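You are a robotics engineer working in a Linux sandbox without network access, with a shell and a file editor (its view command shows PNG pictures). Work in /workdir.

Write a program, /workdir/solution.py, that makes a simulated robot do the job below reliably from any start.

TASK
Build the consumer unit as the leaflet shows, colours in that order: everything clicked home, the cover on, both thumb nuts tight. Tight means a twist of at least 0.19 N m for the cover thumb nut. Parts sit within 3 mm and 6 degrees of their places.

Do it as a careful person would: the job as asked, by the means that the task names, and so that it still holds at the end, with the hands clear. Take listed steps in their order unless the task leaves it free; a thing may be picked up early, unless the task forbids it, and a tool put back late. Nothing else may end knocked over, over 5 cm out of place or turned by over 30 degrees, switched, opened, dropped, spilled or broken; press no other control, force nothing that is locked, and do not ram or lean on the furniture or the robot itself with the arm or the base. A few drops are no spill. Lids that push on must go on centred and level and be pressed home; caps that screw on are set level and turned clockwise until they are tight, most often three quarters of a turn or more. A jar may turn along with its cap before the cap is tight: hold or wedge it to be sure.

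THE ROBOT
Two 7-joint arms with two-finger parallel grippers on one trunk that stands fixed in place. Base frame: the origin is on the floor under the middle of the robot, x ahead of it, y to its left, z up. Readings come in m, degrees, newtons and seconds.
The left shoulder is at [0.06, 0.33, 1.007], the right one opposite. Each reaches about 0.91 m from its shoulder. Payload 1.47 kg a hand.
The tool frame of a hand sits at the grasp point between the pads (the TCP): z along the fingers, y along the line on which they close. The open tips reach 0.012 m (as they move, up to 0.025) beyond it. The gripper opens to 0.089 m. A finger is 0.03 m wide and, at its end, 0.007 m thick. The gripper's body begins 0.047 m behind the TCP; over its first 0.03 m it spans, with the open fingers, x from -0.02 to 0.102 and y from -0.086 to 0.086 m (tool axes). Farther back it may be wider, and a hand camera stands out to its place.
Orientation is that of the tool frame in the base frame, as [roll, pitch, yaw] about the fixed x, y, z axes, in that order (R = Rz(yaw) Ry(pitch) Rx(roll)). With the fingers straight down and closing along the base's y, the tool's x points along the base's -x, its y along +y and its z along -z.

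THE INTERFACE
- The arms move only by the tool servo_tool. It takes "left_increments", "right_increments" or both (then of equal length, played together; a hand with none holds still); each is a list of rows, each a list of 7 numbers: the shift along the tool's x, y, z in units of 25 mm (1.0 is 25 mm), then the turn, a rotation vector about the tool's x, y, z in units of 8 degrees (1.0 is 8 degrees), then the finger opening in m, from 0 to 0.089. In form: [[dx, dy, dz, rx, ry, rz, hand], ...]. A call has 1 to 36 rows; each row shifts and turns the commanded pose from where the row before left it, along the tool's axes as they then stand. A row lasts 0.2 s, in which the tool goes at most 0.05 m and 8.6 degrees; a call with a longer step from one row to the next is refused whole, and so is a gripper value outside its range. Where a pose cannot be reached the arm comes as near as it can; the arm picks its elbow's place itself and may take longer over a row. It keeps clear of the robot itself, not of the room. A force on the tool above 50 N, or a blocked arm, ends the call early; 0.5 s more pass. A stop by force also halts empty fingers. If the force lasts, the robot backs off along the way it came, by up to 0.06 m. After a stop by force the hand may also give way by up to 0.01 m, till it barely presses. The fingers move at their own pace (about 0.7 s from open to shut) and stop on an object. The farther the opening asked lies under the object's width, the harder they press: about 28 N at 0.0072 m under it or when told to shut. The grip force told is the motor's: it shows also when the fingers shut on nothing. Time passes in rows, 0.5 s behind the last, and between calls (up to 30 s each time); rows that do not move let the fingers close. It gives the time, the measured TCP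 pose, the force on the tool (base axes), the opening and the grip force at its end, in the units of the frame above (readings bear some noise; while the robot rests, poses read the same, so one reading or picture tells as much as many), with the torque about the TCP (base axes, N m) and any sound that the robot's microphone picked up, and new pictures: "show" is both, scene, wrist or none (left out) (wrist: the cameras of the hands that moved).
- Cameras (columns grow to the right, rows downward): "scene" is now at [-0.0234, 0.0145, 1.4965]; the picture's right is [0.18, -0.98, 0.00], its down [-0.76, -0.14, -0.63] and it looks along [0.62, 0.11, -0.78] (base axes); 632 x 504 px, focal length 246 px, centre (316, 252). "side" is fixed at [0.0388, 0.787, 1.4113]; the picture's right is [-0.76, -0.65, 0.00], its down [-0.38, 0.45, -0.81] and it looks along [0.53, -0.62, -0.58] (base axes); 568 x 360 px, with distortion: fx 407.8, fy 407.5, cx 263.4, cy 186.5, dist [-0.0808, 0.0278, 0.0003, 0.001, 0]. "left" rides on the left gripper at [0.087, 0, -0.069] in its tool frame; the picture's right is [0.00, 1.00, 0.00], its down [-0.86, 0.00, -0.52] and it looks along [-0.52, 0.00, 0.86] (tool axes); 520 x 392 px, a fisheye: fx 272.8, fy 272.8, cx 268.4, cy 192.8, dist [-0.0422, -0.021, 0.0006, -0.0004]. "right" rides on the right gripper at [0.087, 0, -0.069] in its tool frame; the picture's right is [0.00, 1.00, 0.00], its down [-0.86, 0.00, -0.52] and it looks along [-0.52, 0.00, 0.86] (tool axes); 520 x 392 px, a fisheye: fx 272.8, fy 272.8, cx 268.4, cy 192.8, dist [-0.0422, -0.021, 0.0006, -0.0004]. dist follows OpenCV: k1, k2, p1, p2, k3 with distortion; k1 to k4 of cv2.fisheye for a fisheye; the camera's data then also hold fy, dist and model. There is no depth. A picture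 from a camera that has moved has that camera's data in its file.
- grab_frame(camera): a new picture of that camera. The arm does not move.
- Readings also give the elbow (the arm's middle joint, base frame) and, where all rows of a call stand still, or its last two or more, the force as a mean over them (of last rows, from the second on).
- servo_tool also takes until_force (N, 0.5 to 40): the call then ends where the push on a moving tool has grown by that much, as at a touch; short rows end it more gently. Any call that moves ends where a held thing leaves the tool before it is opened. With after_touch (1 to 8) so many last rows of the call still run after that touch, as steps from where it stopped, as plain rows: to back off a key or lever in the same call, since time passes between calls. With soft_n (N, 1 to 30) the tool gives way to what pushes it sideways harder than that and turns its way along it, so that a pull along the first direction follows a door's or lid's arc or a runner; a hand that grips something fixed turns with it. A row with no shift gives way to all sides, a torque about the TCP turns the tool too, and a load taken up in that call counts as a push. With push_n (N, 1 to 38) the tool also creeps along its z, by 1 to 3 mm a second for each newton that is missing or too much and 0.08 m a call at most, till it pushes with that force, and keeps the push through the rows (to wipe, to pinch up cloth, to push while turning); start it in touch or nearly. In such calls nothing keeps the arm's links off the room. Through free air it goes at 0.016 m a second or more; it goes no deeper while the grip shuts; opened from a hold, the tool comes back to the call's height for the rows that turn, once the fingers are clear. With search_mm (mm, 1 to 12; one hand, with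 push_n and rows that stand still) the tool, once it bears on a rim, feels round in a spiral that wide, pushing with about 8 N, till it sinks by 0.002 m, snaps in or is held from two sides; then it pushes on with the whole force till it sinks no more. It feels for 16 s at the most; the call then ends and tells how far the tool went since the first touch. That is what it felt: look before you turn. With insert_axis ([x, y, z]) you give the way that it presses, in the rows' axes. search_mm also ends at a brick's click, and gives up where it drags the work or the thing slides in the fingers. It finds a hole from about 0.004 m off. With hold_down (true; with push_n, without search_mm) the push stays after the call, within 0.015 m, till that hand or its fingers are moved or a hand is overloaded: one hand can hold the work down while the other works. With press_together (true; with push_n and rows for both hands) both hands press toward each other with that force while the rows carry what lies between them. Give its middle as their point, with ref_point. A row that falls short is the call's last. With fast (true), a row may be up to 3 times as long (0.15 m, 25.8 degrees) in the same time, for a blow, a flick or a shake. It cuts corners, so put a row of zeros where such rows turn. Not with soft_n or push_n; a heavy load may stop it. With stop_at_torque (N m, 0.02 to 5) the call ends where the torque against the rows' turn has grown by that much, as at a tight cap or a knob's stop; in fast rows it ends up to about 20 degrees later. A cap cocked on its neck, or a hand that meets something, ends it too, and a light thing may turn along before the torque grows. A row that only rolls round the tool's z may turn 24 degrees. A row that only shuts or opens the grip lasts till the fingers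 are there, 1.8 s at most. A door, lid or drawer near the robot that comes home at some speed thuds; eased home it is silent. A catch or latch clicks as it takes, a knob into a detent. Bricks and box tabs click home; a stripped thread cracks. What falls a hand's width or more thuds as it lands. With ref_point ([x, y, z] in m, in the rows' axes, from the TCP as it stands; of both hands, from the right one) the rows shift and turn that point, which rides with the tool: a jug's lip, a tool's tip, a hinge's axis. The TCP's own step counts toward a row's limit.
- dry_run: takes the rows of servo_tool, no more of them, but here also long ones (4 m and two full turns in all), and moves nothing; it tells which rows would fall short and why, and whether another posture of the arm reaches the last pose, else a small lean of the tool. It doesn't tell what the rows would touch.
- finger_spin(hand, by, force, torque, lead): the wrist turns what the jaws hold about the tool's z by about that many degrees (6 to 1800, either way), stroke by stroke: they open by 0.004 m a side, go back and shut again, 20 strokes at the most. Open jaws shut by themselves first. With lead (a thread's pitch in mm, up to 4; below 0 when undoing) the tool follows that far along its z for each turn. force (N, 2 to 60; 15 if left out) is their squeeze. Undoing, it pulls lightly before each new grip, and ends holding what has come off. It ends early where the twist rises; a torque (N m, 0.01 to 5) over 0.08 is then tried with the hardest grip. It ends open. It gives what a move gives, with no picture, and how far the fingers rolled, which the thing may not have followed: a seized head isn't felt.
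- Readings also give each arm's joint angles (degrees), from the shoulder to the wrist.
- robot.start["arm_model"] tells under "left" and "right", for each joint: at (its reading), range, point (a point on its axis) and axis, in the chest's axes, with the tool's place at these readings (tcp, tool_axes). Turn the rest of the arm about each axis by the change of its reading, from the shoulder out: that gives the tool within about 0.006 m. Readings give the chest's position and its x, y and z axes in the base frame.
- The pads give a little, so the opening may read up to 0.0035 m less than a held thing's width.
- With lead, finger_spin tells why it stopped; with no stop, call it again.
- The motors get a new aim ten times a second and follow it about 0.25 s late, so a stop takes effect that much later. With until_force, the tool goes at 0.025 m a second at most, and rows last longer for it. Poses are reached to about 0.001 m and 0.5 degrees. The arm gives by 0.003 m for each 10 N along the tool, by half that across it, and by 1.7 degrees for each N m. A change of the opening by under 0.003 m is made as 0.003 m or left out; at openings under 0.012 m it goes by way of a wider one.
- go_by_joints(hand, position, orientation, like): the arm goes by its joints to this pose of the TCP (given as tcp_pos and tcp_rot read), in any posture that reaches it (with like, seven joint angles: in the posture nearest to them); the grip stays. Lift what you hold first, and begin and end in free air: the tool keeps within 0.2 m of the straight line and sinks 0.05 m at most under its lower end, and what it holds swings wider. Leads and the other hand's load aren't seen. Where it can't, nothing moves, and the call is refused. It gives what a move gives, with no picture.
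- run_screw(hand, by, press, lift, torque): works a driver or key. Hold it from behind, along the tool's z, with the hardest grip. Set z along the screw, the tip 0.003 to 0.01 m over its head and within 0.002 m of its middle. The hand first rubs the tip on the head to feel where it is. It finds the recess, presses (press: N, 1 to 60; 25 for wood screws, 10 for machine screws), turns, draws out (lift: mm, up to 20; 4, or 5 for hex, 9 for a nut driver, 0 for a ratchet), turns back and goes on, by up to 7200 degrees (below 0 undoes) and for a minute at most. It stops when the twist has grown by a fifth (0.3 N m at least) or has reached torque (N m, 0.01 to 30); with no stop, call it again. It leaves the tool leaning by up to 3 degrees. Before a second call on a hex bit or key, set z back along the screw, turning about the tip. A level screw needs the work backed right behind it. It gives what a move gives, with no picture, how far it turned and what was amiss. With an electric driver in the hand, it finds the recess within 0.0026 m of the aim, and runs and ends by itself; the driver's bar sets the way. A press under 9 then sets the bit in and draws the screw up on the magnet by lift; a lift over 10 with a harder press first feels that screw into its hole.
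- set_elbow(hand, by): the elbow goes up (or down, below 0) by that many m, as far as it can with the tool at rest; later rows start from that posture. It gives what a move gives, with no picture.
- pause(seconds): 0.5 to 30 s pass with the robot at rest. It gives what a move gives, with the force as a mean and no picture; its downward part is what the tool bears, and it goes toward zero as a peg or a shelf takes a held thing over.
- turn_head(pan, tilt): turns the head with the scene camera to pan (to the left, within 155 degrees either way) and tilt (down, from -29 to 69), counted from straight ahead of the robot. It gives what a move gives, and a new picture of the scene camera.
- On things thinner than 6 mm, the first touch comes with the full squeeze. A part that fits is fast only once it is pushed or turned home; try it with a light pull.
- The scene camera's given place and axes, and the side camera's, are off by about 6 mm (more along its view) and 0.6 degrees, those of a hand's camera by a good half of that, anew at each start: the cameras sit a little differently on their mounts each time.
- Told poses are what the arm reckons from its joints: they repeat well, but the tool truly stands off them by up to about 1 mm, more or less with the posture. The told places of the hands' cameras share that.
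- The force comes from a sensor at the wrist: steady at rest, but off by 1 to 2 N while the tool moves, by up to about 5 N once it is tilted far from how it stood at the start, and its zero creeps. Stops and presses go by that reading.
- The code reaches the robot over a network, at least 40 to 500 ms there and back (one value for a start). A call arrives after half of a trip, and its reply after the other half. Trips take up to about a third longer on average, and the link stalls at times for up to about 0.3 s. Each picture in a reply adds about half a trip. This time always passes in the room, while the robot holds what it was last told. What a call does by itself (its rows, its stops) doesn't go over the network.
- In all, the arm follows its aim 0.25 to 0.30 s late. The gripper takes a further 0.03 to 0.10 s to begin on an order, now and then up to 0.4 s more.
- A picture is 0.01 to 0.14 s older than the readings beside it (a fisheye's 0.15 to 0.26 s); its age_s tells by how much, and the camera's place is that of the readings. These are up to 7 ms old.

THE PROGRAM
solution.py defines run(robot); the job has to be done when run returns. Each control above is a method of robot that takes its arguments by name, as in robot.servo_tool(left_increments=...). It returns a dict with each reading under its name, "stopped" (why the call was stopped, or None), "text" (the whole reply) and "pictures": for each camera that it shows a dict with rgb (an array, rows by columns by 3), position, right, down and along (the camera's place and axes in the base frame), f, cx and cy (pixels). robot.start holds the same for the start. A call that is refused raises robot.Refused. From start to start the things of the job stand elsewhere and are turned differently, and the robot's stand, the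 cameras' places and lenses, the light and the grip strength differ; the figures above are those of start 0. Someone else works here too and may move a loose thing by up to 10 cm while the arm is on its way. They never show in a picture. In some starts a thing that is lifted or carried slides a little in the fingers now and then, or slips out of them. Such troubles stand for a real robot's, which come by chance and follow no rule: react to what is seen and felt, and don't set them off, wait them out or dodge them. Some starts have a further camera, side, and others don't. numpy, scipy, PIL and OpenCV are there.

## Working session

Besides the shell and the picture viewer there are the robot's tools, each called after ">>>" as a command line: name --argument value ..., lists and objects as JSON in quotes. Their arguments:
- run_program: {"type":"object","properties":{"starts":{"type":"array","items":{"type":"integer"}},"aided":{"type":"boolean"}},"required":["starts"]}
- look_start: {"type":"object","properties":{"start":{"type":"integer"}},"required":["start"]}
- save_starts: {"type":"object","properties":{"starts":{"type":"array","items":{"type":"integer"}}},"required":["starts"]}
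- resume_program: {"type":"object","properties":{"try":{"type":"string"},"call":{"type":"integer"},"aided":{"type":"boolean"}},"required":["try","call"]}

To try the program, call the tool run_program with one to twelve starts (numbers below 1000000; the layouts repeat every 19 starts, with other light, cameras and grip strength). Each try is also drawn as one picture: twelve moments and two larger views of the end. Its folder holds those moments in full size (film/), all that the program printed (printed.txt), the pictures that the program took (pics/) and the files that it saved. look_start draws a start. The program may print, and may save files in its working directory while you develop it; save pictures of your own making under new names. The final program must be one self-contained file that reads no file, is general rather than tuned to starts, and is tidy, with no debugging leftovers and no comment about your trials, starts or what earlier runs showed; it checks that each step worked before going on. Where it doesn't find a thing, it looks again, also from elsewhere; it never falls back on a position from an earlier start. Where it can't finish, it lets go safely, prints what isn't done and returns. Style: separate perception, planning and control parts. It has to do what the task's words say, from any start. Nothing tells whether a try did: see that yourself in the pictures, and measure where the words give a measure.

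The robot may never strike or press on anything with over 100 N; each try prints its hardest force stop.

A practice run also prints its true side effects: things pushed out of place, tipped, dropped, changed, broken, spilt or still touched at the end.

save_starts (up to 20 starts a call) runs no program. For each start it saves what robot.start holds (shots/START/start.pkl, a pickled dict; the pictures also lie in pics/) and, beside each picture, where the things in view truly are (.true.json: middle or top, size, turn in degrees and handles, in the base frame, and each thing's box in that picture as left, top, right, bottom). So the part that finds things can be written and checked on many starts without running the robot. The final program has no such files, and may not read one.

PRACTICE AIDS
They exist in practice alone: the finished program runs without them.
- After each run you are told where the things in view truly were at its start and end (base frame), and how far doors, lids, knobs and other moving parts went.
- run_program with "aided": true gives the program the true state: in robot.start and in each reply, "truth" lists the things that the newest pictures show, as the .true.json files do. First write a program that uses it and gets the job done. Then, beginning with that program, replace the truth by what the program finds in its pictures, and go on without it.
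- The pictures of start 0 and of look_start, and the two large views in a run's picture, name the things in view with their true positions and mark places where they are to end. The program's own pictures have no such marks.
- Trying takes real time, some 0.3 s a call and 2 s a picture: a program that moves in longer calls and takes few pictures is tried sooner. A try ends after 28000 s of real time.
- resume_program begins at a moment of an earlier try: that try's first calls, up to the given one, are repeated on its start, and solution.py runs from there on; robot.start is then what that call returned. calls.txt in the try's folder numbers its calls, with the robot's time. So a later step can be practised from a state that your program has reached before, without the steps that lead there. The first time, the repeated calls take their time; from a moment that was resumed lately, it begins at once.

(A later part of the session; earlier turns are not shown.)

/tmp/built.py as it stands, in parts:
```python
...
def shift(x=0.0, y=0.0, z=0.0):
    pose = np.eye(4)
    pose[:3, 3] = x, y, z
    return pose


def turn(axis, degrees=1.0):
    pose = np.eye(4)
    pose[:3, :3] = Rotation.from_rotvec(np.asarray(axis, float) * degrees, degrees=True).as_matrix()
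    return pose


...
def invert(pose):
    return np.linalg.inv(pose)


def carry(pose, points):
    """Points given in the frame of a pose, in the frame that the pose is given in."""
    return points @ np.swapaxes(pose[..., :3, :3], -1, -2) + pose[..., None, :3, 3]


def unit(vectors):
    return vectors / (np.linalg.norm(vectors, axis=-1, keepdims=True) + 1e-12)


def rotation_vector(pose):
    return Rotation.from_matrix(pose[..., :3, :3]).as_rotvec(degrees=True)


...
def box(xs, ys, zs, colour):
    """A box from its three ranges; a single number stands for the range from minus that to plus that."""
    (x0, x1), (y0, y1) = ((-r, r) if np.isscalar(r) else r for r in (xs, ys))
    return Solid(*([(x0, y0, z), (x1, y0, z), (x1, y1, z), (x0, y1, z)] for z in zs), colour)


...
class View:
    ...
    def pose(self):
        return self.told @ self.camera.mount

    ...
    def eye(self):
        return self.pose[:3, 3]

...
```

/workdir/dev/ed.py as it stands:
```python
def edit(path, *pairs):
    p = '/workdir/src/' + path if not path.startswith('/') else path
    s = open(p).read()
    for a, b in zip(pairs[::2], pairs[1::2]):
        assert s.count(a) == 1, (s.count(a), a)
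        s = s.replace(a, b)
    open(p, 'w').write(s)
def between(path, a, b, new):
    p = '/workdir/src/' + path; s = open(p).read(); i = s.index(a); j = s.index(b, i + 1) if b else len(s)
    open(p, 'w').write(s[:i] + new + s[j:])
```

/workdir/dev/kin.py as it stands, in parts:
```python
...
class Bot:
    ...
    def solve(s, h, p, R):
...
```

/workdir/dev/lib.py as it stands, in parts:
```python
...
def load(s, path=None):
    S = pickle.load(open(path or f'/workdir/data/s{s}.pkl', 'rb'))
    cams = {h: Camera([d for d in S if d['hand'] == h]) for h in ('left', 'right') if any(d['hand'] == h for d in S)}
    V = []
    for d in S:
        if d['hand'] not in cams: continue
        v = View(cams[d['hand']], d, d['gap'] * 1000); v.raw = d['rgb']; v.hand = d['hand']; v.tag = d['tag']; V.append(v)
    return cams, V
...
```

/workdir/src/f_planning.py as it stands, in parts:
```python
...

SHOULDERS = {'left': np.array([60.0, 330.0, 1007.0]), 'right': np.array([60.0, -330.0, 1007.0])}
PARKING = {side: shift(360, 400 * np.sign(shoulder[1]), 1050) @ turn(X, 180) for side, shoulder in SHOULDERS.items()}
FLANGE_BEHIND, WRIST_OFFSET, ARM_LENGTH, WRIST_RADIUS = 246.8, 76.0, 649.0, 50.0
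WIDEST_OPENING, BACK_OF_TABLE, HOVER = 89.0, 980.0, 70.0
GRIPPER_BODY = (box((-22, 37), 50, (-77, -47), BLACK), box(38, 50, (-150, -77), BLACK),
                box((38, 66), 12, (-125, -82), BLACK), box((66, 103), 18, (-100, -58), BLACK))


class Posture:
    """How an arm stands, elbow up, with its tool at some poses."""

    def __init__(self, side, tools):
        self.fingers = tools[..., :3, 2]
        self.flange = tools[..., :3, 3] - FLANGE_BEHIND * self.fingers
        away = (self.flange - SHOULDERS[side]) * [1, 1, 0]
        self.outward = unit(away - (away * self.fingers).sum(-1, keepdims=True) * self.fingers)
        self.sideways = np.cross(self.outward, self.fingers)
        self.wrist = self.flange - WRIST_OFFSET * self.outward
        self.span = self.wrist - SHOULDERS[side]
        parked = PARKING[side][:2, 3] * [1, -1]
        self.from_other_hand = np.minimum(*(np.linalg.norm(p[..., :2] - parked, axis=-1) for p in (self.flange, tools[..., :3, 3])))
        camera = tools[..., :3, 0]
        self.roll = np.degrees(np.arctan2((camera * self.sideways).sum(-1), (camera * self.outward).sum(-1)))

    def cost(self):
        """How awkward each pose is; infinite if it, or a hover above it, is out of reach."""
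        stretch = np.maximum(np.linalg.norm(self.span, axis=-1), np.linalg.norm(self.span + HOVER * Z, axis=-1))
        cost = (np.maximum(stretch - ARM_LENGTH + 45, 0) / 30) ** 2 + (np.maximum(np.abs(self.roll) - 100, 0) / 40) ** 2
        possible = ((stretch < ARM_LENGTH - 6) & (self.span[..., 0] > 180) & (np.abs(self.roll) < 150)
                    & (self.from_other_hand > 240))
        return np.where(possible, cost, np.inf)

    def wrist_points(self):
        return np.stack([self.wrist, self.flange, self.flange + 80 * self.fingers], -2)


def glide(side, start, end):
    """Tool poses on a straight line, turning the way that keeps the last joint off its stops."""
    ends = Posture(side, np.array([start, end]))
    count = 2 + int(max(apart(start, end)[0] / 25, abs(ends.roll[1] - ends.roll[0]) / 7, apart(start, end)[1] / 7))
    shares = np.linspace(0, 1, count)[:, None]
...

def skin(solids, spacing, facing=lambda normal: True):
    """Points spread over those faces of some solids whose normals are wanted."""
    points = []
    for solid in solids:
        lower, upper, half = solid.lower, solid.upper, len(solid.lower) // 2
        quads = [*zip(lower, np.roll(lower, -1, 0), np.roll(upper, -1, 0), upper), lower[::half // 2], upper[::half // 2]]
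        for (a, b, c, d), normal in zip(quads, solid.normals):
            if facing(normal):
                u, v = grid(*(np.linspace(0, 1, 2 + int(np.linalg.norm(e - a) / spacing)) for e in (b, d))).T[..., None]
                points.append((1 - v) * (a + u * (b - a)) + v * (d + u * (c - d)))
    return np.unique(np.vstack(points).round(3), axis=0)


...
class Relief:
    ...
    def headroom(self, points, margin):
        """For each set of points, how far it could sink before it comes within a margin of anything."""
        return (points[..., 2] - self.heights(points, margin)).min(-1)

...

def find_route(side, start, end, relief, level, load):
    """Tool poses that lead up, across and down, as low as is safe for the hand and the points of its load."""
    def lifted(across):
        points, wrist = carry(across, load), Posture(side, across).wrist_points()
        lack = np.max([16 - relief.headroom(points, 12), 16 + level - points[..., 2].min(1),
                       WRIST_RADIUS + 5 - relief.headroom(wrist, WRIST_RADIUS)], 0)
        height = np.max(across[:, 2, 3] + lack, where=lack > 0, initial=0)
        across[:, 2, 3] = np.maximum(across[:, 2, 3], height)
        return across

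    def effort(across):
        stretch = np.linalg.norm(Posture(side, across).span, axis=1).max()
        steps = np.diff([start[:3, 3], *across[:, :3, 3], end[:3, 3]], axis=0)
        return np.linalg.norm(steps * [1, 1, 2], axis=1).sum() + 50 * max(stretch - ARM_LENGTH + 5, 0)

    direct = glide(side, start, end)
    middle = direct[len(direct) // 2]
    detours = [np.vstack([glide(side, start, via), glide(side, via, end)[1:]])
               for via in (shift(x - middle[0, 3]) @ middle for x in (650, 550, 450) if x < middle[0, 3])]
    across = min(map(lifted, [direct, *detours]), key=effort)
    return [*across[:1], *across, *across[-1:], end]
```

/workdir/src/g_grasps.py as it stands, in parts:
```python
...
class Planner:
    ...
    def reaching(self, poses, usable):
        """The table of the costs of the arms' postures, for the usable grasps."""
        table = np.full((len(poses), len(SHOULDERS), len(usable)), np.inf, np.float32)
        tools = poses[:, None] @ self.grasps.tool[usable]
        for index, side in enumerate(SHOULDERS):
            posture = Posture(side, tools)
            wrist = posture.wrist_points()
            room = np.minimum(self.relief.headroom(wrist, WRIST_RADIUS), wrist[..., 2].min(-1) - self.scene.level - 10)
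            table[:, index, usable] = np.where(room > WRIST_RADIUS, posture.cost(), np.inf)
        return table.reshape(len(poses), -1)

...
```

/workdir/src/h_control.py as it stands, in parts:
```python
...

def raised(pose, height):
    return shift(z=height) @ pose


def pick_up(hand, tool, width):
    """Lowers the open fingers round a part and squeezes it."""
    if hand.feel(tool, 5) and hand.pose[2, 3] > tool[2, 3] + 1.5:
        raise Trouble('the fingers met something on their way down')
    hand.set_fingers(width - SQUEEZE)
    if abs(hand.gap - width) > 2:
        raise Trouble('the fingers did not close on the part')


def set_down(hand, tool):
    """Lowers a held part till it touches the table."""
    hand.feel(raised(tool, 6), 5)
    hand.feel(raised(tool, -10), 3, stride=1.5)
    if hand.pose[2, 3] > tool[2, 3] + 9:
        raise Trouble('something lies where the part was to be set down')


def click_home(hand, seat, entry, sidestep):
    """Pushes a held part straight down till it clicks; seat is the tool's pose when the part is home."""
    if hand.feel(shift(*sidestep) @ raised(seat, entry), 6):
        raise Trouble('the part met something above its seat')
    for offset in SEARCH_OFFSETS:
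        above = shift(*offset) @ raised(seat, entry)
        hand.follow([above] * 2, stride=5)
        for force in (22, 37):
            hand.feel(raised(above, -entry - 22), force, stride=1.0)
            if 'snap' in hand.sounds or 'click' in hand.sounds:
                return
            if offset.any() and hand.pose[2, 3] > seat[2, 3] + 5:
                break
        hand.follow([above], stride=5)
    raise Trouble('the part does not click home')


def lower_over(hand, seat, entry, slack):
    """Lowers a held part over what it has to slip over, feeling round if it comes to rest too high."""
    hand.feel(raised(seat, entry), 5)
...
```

```bash
cd /workdir && export OMP_NUM_THREADS=1 OPENBLAS_NUM_THREADS=1 && cp -r src /tmp/src_v1 && cat > /tmp/e.py <<'EOF'
exec(open('dev/ed.py').read())
between('f_planning.py', "SHOULDERS = ", "def skin(", '''SHOULDERS = {'left': np.array([60.0, 330.0, 1007.0]), 'right': np.array([60.0, -330.0, 1007.0])}
PARKING = {side: shift(350, 1.1 * shoulder[1], 1070) @ turn(X, 180) for side, shoulder in SHOULDERS.items()}
JOINT_SIGNS = {'left': np.array([-1, 1, -1, 1, -1, 1, -1]), 'right': np.ones(7)}
JOINT_AXES = np.array([Z, Y, Z, Y, Z, Y, Z])
JOINT_STEPS = np.array([[0, 0, 0], [0, 0, 0], [0, 0, 0], [52.5, 0, 293], [-77.5, 0, 342.5], [0, 0, 0], [-76, 0, 0]])
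JOINT_RANGES = np.array([[-170, 170], [-110, 112], [-170, 170], [0, 176], [-170, 170], [-90, 172], [-168, 168]])
UPPER_ARM, FOREARM, WRIST_OFFSET = np.linalg.norm(JOINT_STEPS[[3, 4, 6]], axis=1)
UPPER_ARM_KINK, FOREARM_KINK = np.arctan2(JOINT_STEPS[3:5, 0], JOINT_STEPS[3:5, 2])
FLANGE_BEHIND, LONGEST_SPAN, ARM_RADIUS = 246.8, UPPER_ARM + FOREARM - 6, 50.0
WIDEST_OPENING, BACK_OF_TABLE, HOVER, CLEARANCE = 89.0, 980.0, 70.0, 16.0
GRIPPER_BODY = (box((-22, 37), 50, (-77, -47), BLACK), box(38, 50, (-150, -77), BLACK),
                box((38, 66), 12, (-125, -82), BLACK), box((66, 103), 18, (-100, -58), BLACK))


def link_poses(side, joints):
    """For each row of joint angles: the poses of an arm's seven links and of its tool."""
    poses = [shift(*SHOULDERS[side])]
    for step, axis, angles in zip(JOINT_STEPS, JOINT_AXES, (joints * JOINT_SIGNS[side]).T):
        joint = np.tile(shift(*step), (len(joints), 1, 1))
        joint[:, :3, :3] = Rotation.from_rotvec(np.outer(angles, axis), degrees=True).as_matrix()
        poses.append(poses[-1] @ joint)
    return np.stack([*poses[1:], poses[-1] @ shift(z=FLANGE_BEHIND) @ turn(Z, 180)], 1)


def solve_joints(side, tool, joints):
    """The joint angles nearest to some given ones that put the tool at a pose; None if there are none."""
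    for _ in range(30):
        links = link_poses(side, joints[None])[0]
        error = np.append((tool - links[7])[:3, 3], 3 * rotation_vector(tool @ invert(links[7])))
        if np.linalg.norm(error) < 0.5:
            return joints
        axes = (links[:7, :3, :3] @ JOINT_AXES[..., None])[..., 0] * JOINT_SIGNS[side][:, None]
        slopes = np.c_[np.radians(np.cross(axes, (links[7] - links[:7])[:, :3, 3])), 3 * axes].T
        change = slopes.T @ np.linalg.solve(slopes @ slopes.T + 0.05 * np.eye(6), error)
        joints = np.clip(joints + change * min(1, 10 / np.abs(change).max()), *JOINT_RANGES.T)
    return None


def dot(a, b):
    return np.einsum('...i,...i', a, b)


def square_to(axes, vectors):
    """What is left of some vectors square to some axes."""
    return vectors - dot(vectors, axes)[..., None] * axes


class Posture:
    """Roughly how an arm stands, elbow up, with its tool at some poses."""

    def __init__(self, side, tools):
        self.side, self.tools, self.fingers = side, tools, tools[..., :3, 2]
        self.flange = tools[..., :3, 3] - FLANGE_BEHIND * self.fingers
        plain = self.outward = unit(square_to(self.fingers, (self.flange - SHOULDERS[side]) * [1, 1, 0]))
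        for _ in range(2):
            bend = square_to(self.fingers, self.forearm())
            self.outward = unit(np.sign(dot(bend, plain))[..., None] * bend + 0.2 * plain)
        self.sideways = np.cross(self.outward, self.fingers)
        self.roll = np.degrees(np.arctan2(dot(tools[..., :3, 0], self.sideways), dot(tools[..., :3, 0], self.outward)))

    @property
    def span(self):
        """From the shoulder to the wrist."""
        return self.flange - WRIST_OFFSET * self.outward - SHOULDERS[self.side]

    def pitch(self, link, other):
        """The angle from the vertical to the span, and the angle between the span and one of the two long links."""
        length = np.linalg.norm(self.span, axis=-1)
        corner = np.arccos(np.clip((link ** 2 + length ** 2 - other ** 2) / (2 * link * length), -1, 1))
        return np.arccos(self.span[..., 2] / length), corner

    def forearm(self):
        angle = sum(self.pitch(FOREARM, UPPER_ARM))[..., None] - FOREARM_KINK
        return np.sin(angle) * unit(self.span * [1, 1, 0]) + np.cos(angle) * Z

    def joints(self):
        """The joint angles for a single pose; None if it is out of reach."""
        forearm, level = self.forearm(), unit(np.cross(Z, self.span))
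        shoulder = np.subtract(*self.pitch(UPPER_ARM, FOREARM)) - UPPER_ARM_KINK
        rough = np.degrees([np.arctan2(self.span[1], self.span[0]), shoulder, 0,
                            sum(self.pitch(FOREARM, UPPER_ARM)) - FOREARM_KINK - shoulder,
                            np.arctan2(np.cross(level, self.sideways) @ forearm, level @ self.sideways),
                            np.arctan2(np.cross(forearm, self.fingers) @ self.sideways, forearm @ self.fingers),
                            -np.radians(self.roll)])
        return solve_joints(self.side, self.tools, rough * JOINT_SIGNS[self.side])

    def cost(self):
        """How awkward each pose is; infinite if it, or a hover above it, is out of reach."""
        span, parked = self.span, PARKING[self.side][:2, 3] * [1, -1]
        stretch = np.maximum(np.linalg.norm(span, axis=-1), np.linalg.norm(span + HOVER * Z, axis=-1))
        room = np.minimum(*(np.linalg.norm(p[..., :2] - parked, axis=-1) for p in (self.flange, self.tools[..., :3, 3])))
        cost = (np.maximum(stretch - LONGEST_SPAN + 39, 0) / 30) ** 2 + (np.maximum(np.abs(self.roll) - 100, 0) / 40) ** 2
        possible = (stretch < LONGEST_SPAN) & (span[..., 0] > 180) & (np.abs(self.roll) < 155) & (room > 240)
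        return np.where(possible, cost, np.inf)

    def wrist_points(self):
        return np.stack([self.span + SHOULDERS[self.side], self.flange, self.flange + 80 * self.fingers], -2)


def within_reach(side, tool):
    """A tool pose, drawn towards the shoulder as far as need be."""
    while np.linalg.norm(span := Posture(side, tool).span) > LONGEST_SPAN:
        tool = shift(*-2 * unit(span * [1, 1, 0])) @ tool
    return tool


''')
between('f_planning.py', "def find_route(", None, '''def raised(pose, height):
    return shift(z=height) @ pose


class Airspace:
    """Finds ways through the air for an arm whose tool carries some points: its own and those of its load."""

    def __init__(self, side, relief, floor, load):
        self.side, self.relief, self.floor, self.load = side, relief, floor, load

    def lack(self, tools):
        """How much higher the tool would have to be to clear everything at all of some poses."""
        points = carry(tools, self.load)
        return CLEARANCE - min(self.relief.headroom(points, 12).min(), points[..., 2].min() - self.floor)

    def above(self, tool):
        """The lowest pose in free air above a pose."""
        return within_reach(self.side, raised(tool, max(self.lack(tool), 0)))

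    def climb(self, tool, height):
        """Poses that lead from a pose up to a height."""
        rise = max(height - tool[2, 3], 0)
        return [within_reach(self.side, raised(tool, z)) for z in np.linspace(0, rise, 1 + int(np.ceil(rise / 35)))]

    def flight(self, joints, start, end):
        """Poses that lead up, the joint angles to swing across to, and poses that lead down from there."""
        height = min(start[2, 3], end[2, 3])
        while height < self.floor + 450:
            up, down = self.climb(start, height), self.climb(end, height)[::-1]
            first, last = solve_joints(self.side, up[-1], joints), Posture(self.side, down[0]).joints()
            if last is None:
                break
            links = link_poses(self.side, np.linspace(joints if first is None else first, last, 50))
            arm = np.stack([*links[:, 3:7, :3, 3].swapaxes(0, 1), *(carry(links[:, 7], -z * Z)[:, 0] for z in (170, 250))], 1)
            lack = max(self.lack(links[:, 7]), ARM_RADIUS - self.relief.headroom(arm, ARM_RADIUS).min())
            if lack < 4:
                return up[1:], last, down
            height += min(max(lack, 8), 60)
        return None
''')
edit('g_grasps.py', "self.relief.headroom(wrist, WRIST_RADIUS)", "self.relief.headroom(wrist, ARM_RADIUS)", "room > WRIST_RADIUS", "room > ARM_RADIUS")
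edit('h_control.py', '''def raised(pose, height):
    return shift(z=height) @ pose


''', '')
EOF
python /tmp/e.py && cat > /tmp/t.py <<'EOF'
exec(open('dev/lib.py').read())
for side,q,p in (('left',[52.0, -19.24, -14.32, 114.02, -4.69, 84.68, -140.91],[374.5,114.9,1098.8]),('right',[80.76, -31.8, -47.48, 121.67, -23.14, 81.79, -138.49],[417.2,-200.5,1049.5])):
    print(link_poses(side,np.array([q]))[0,7][:3], p)
rng=np.random.default_rng(0); n=0; bad=0; Q=[]; t=time.time()
while n<1500:
    side=rng.choice(['left','right']); lean=rng.choice([0,10,20,30,45,60]); ld=rng.uniform(0,360)
    T=shift(rng.uniform(400,900),rng.uniform(-550,550),rng.uniform(750,900))@turn(Z,ld)@turn(Y,lean)@turn(Z,rng.uniform(0,360))@turn(X,180)
    P=Posture(side,T)
    if not np.isfinite(P.cost()): continue
    n+=1; q=P.joints(); q2=Posture(side,raised(T,70)).joints()
    q3=None if q2 is None else solve_joints(side,T,q2)
    if q is None or q2 is None or q3 is None: bad+=1; print(side,lean,T[:3,3].round(),P.roll.round(),np.linalg.norm(P.span).round(),q is None,q2 is None,q3 is None); continue
    L=link_poses(side,q[None])[0]; e=L[3,:3,3]-SHOULDERS[side]; lv=unit(np.cross(Z,L[4,:3,3]-SHOULDERS[side]))
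    Q.append([*q,e@lv,np.abs(q2-q3).max(),np.abs(q-q3).max()])
Q=np.array(Q); print(bad,n,time.time()-t); print(np.percentile(Q,[0,1,50,99,100],axis=0).round())
EOF
python /tmp/t.py
```

```text
[[  -1.     -0.     -0.    374.52]
 [  -0.      1.     -0.    114.86]
 [   0.     -0.     -1.   1098.76]] [374.5, 114.9, 1098.8]
[[  -1.      0.      0.    417.19]
 [   0.      1.     -0.   -200.47]
 [  -0.     -0.     -1.   1049.43]] [417.2, -200.5, 1049.5]
right 45 [544. -96. 873.] 47.0 311.0 False True True
right 45 [ 694. -410.  859.] -66.0 432.0 False False True
left 45 [488. 192. 804.] -60.0 338.0 False True True
left 30 [430. 116. 836.] 44.0 239.0 True False False
right 45 [454. -99. 834.] -153.0 287.0 True False False
left 30 [404. 462. 775.] 60.0 266.0 False False True
left 30 [400.  45. 766.] 0.0 263.0 False True True
right 45 [ 418. -122.  839.] 38.0 260.0 False False True
left 45 [519. 379. 868.] -62.0 278.0 False False True
9 1500 4.0255351066589355
[[ -63.  -24.  -28.   43. -111.  -75. -168.  -78.    5.    0.]
 [ -36.  -10.  -12.   47.  -92.  -55. -153.  -29.    6.    0.]
 [  10.   33.    0.  102.    0.   49.   -5.    0.    9.    0.]
 [  51.   70.   14.  157.   91.  109.  151.   28.   27.  181.]
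 [  66.   79.   41.  169.  114.  123.  165.  105.   78.  232.]]
```

```bash
cd /workdir && head -120 runs/016_start0/log.txt | cut -c1-150
```

```text
survey: level 740.0 base [695.1 134.7] missing [] cpu 28
#47 t111 cable grommet r0 [503. 156.] left w27 lean 0/0 roll 21/16 FINAL tip [4.3 0.  9.2] c4.4 cpu2.0
   check #51 [-0.1  0.5  0.   0.   0.  -0. ] 
   picked gap 26.9 J [ 52  24 -31 126  20  36   7]
   inhand #58 [-0.4 -0.1  0.1  0.1  0.5  0. ]
   base [-0.  0.  0.] [695.2 134.7]
     feel 6 False [-0.2  0.4 11. ]  gap 26.9
      #62 servo_tool ['heard: snap']
     feel 22 True [-0.6  0.5 -0.1] heard: snap gap 26.9
#64 t166 cable grommet r0 [ 510. -212.] left w27 lean 0/0 roll 110/23 FINAL tip [4.3 0.  9.2] c5.4 cpu0.9
   check #68 [ 1.3  0.8  0.   0.   0.  -0. ] 
   picked gap 26.2 J [ 64  67 -31  50  30  69  99]
   inhand #74 [-0.8 -0.1  0.9  0.   2.5 -0. ]
   base [-0.7  0.4  0. ] [695.6 135.4]
     feel 6 False [ 0.   0.6 10.5]  gap 26.2
     feel 22 True [-0.1  0.3  4.9]  gap 26.2
     feel 37 True [ 0.   0.1 -0.6]  gap 26.2
     feel 22 True [0.5 3.8 1.3]  gap 26.2
     feel 37 True [ 0.4  5.7 -0.3]  gap 26.2
     feel 22 True [-0.8  6.7 -0.4]  gap 26.2
     feel 37 True [ 0.2  8.5 -0.6]  gap 26.2
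     feel 22 True [ 0.5  7.8 -0.6]  gap 26.2
     feel 37 True [ 1.1  9.2 -0.7]  gap 26.2
     feel 22 True [ 0.9  8.5 -0.6]  gap 26.2
     feel 37 True [ 0.9  8.6 -0.5]  gap 26.2
     feel 22 True [ 1.6 10.3 -0.6]  gap 26.2
     feel 37 True [ 2.  12.3 -0.6]  gap 26.2
     feel 22 True [ 2.4 15.9 -0.6]  gap 26.2
     feel 37 True [ 2.2 15.  -0.7]  gap 26.2
     feel 22 True [ 0.9 18.6 -0.7]  gap 26.2
     feel 37 True [ 1.2 19.  -0.7]  gap 26.2
     feel 22 True [-0.5 17.9 -0.6]  gap 26.2
     feel 37 True [-0.8 18.  -0.6]  gap 26.2
     feel 22 True [-2.2 16.8 -0.7]  gap 26.2
     feel 37 True [-2.2 17.1 -0.8]  gap 26.2
     feel 22 True [-2.4 15.8 -0.7]  gap 26.2
     feel 37 True [-2.5 16.  -0.8]  gap 26.2
     feel 22 True [-1.2 14.5 -0.3]  gap 26.2
     feel 37 True [-1.4 15.  -0.4]  gap 26.2
     feel 22 True [ 0.9 15.2 -0.7]  gap 26.2
     feel 37 True [ 0.9 15.4 -0.6]  gap 26.2
     feel 22 True [ 2.5 16.  -0.5]  gap 26.2
     feel 37 True [ 2.6 16.1 -0.5]  gap 26.2
     feel 22 True [ 3.5 18.  -0.6]  gap 26.2
     feel 37 True [ 3.5 18.  -0.6]  gap 26.2
     feel 22 True [ 4.2 20.8 -0.8]  gap 26.2
     feel 37 True [ 4.3 22.1 -0.8]  gap 26.2
     feel 22 True [ 2.9 22.6 -0.6]  gap 26.2
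     feel 37 True [ 2.9 23.1 -0.5]  gap 26.2
   TROUBLE in click_home the part does not click home
     feel 5 False [ 303.7 -112.1    6. ]  gap 26.2
     feel 3 True [ 304.  -111.6   -8.9]  gap 26.2
#151 t422 cable grommet r0 [ 510. -212.] left w27 lean 0/0 roll 110/8 FINAL tip [8.7 0.  9.2] c6.4 cpu0.8
   check #155 [-2.4 -0.9  0.   0.   0.  -0. ] 
   picked gap 26.2 J [ 55  63 -10  53  10  65 106]
   inhand #162 [-0.1 -0.1 -0.4 -0.   2.3  0. ]
   base [ 0.  -0.1  0. ] [695.5 135.4]
     feel 6 False [ 0.2  0.1 11.9]  gap 26.2
     feel 22 True [ 0.3 -0.2  4.3]  gap 26.2
      #167 servo_tool ['heard: snap']
     feel 37 True [-0.1 -0.  -0.7] heard: snap gap 26.2
#169 t456 neutral bar r1 [560.  65.] right w24 lean 0/0 roll -29/47 -> [526.  90.] tip [-0. -4. 12.] c20.0 cpu2.0
   check #176 [-0.   0.  -0.3  0.   0.5  0. ] 
   picked gap 24.1 J [34 47  8 81 -8 52 32]
   inhand #182 [-0.9  0.9 -0.7  0.2 -0.6 -0.7]
     feel 3 stopped 11.6 above
#186 t488 neutral bar r1 [526.  90.] left w80 lean 60/30 roll 64/12 -> [515.  90.] tip [0.  9.  5.2] c15.5 cpu1.5
   check #193 [-0.9  0.  -0.4  0.  -0.6 -0. ] 
   picked gap 80.1 J [  19   25   19  139 -133   52  159]
   inhand #200 None
     feel 3 stopped 13.1 above
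#204 t522 neutral bar r0 [515.  90.] left w14 lean 0/0 roll -77/-80 FINAL tip [-0.   0.   8.1] c5.1 cpu0.4
   check #208 [-0.1  1.6  0.   0.   0.  -0.1] 
   picked gap 14.0 J [-21  40  53 115 -44  48 -47]
   inhand #214 [ 2.1 -0.  -2.6  0.2 -2.1 -0.2]
   base [ 0.  -0.7 -0. ] [694.8 135.3]
     feel 6 False [-0.9 -0.2 11.2]  gap 14.0
     feel 22 True [-1.   0.5  0.3]  gap 14.0
      #220 servo_tool ['heard: snap']
     feel 37 False [-1.2  0.3 -1.9] heard: snap gap 14.0
#222 t557 earth bar r1 [529. 234.] left w80 lean 60/30 roll -87/29 -> [515. 180.] tip [0.  9.  5.2] c20.8 cpu1.8
   check #227 [0.9 0.  0.2 0.  0.1 0. ] 
   picked gap 80.1 J [-84  73  64 141 -14   9 -91]
   inhand #234 None
     feel 3 stopped 13.2 above
#238 t582 earth bar r0 [515. 180.] left w14 lean 20/20 roll -67/-79 FINAL tip [ 9.8  0.  12.9] c10.4 cpu1.1
   check #242 [ 0.7 -0.9  0.   0.   0.  -0.2] 
   picked gap 14.0 J [-42  29  53 136 -12  19 -58]
   inhand #248 [ 1.6  0.1 -3.9 -0.1 -0.2 -0.1]
   base [ 0.4  0.1 -0. ] [694.9 135. ]
     feel 6 False [ 0.5 -1.3 12.4]  gap 14.0
      #252 servo_tool ['heard: snap']
     feel 22 True [-0.8  0.4 -3.3] heard: snap gap 14.0
#254 t612 main switch r2 [ 885. -255.] right w50 lean 30/30 roll 58/-59 -> [515.  52.] tip [ -6.7 -37.6  24.8] c19.3 cpu3.0
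   check #262 [ 0.  -0.7  0.   0.4 -0.   0. ] 
   picked gap 50.0 J [  1  68  -5  51  39  48 -75]
   inhand #268 [-0.6  0.2 -2.5  0.2 -0.4  0.3]
     feel 3 stopped 10.7 above
#272 t655 main switch r2 [515.  52.] left w45 lean 60/30 roll -91/25 -> [515.  90.] tip [-0.   0.  58.4] c10.2 cpu2.1
   check #279 [0.  4.  0.9 0.1 0.  0. ] 
#279 t675 main switch r2 [519.  52.] left w45 lean 60/30 roll -91/25 -> [515.  90.] tip [-0.   0.  58.4] c10.2 cpu2.2
   check #283 [ 0.  -0.3 -0.1 -0.2  0.  -0. ] 
   picked gap 45.1 J [  24   35  -24  121   86   73 -152]
   inhand #289 [-0.1 -0.1  0.5  0.3  0.3 -0.5]
     feel 3 stopped 9.9 above
#293 t698 main switch r0 [515.  90.] left w45 lean 0/0 roll 28/-81 FINAL tip [ 0.  0. 50.] c3.2 cpu0.5
   check #297 [ 1.2 -1.2  0.   0.   0.   0. ] 
   picked gap 44.8 J [ 73  30 -48 115  30  48   7]
   inhand #303 [ 0.7  0.  -0.6  0.5  0.  -0.1]
   base [-0.3  0.4 -0. ] [695.3 135.3]
     feel 6 False [ 2.5 -0.2 14.7]  gap 44.8
     feel 22 True [0.7 0.4 1. ]  gap 44.8
      #308 servo_tool ['heard: snap']
     feel 37 True [ 0.7 -0.3 -0.1] heard: snap gap 44.8
#310 t733 surge module r2 [ 737. -288.] right w82 lean 0/0 roll 105/-43 -> [549.  90.] tip [-6.9  0.  32.2] c16.3 cpu3.0
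   check #317 [ 0.  -0.2 -0.1  0.   0.   0. ] 
   picked gap 81.9 J [   5   59   -8   63    8   59 -108]
   inhand #323 [-0.3 -0.4 -0.6  0.1 -0.3  0.2]
     feel 3 stopped 10.1 above
#327 t773 surge module r2 [549.  90.] right w45 lean 45/45 roll -68/100 -> [515.  90.] tip [ 4.7  0.  54. ] c10.8 cpu2.3
```

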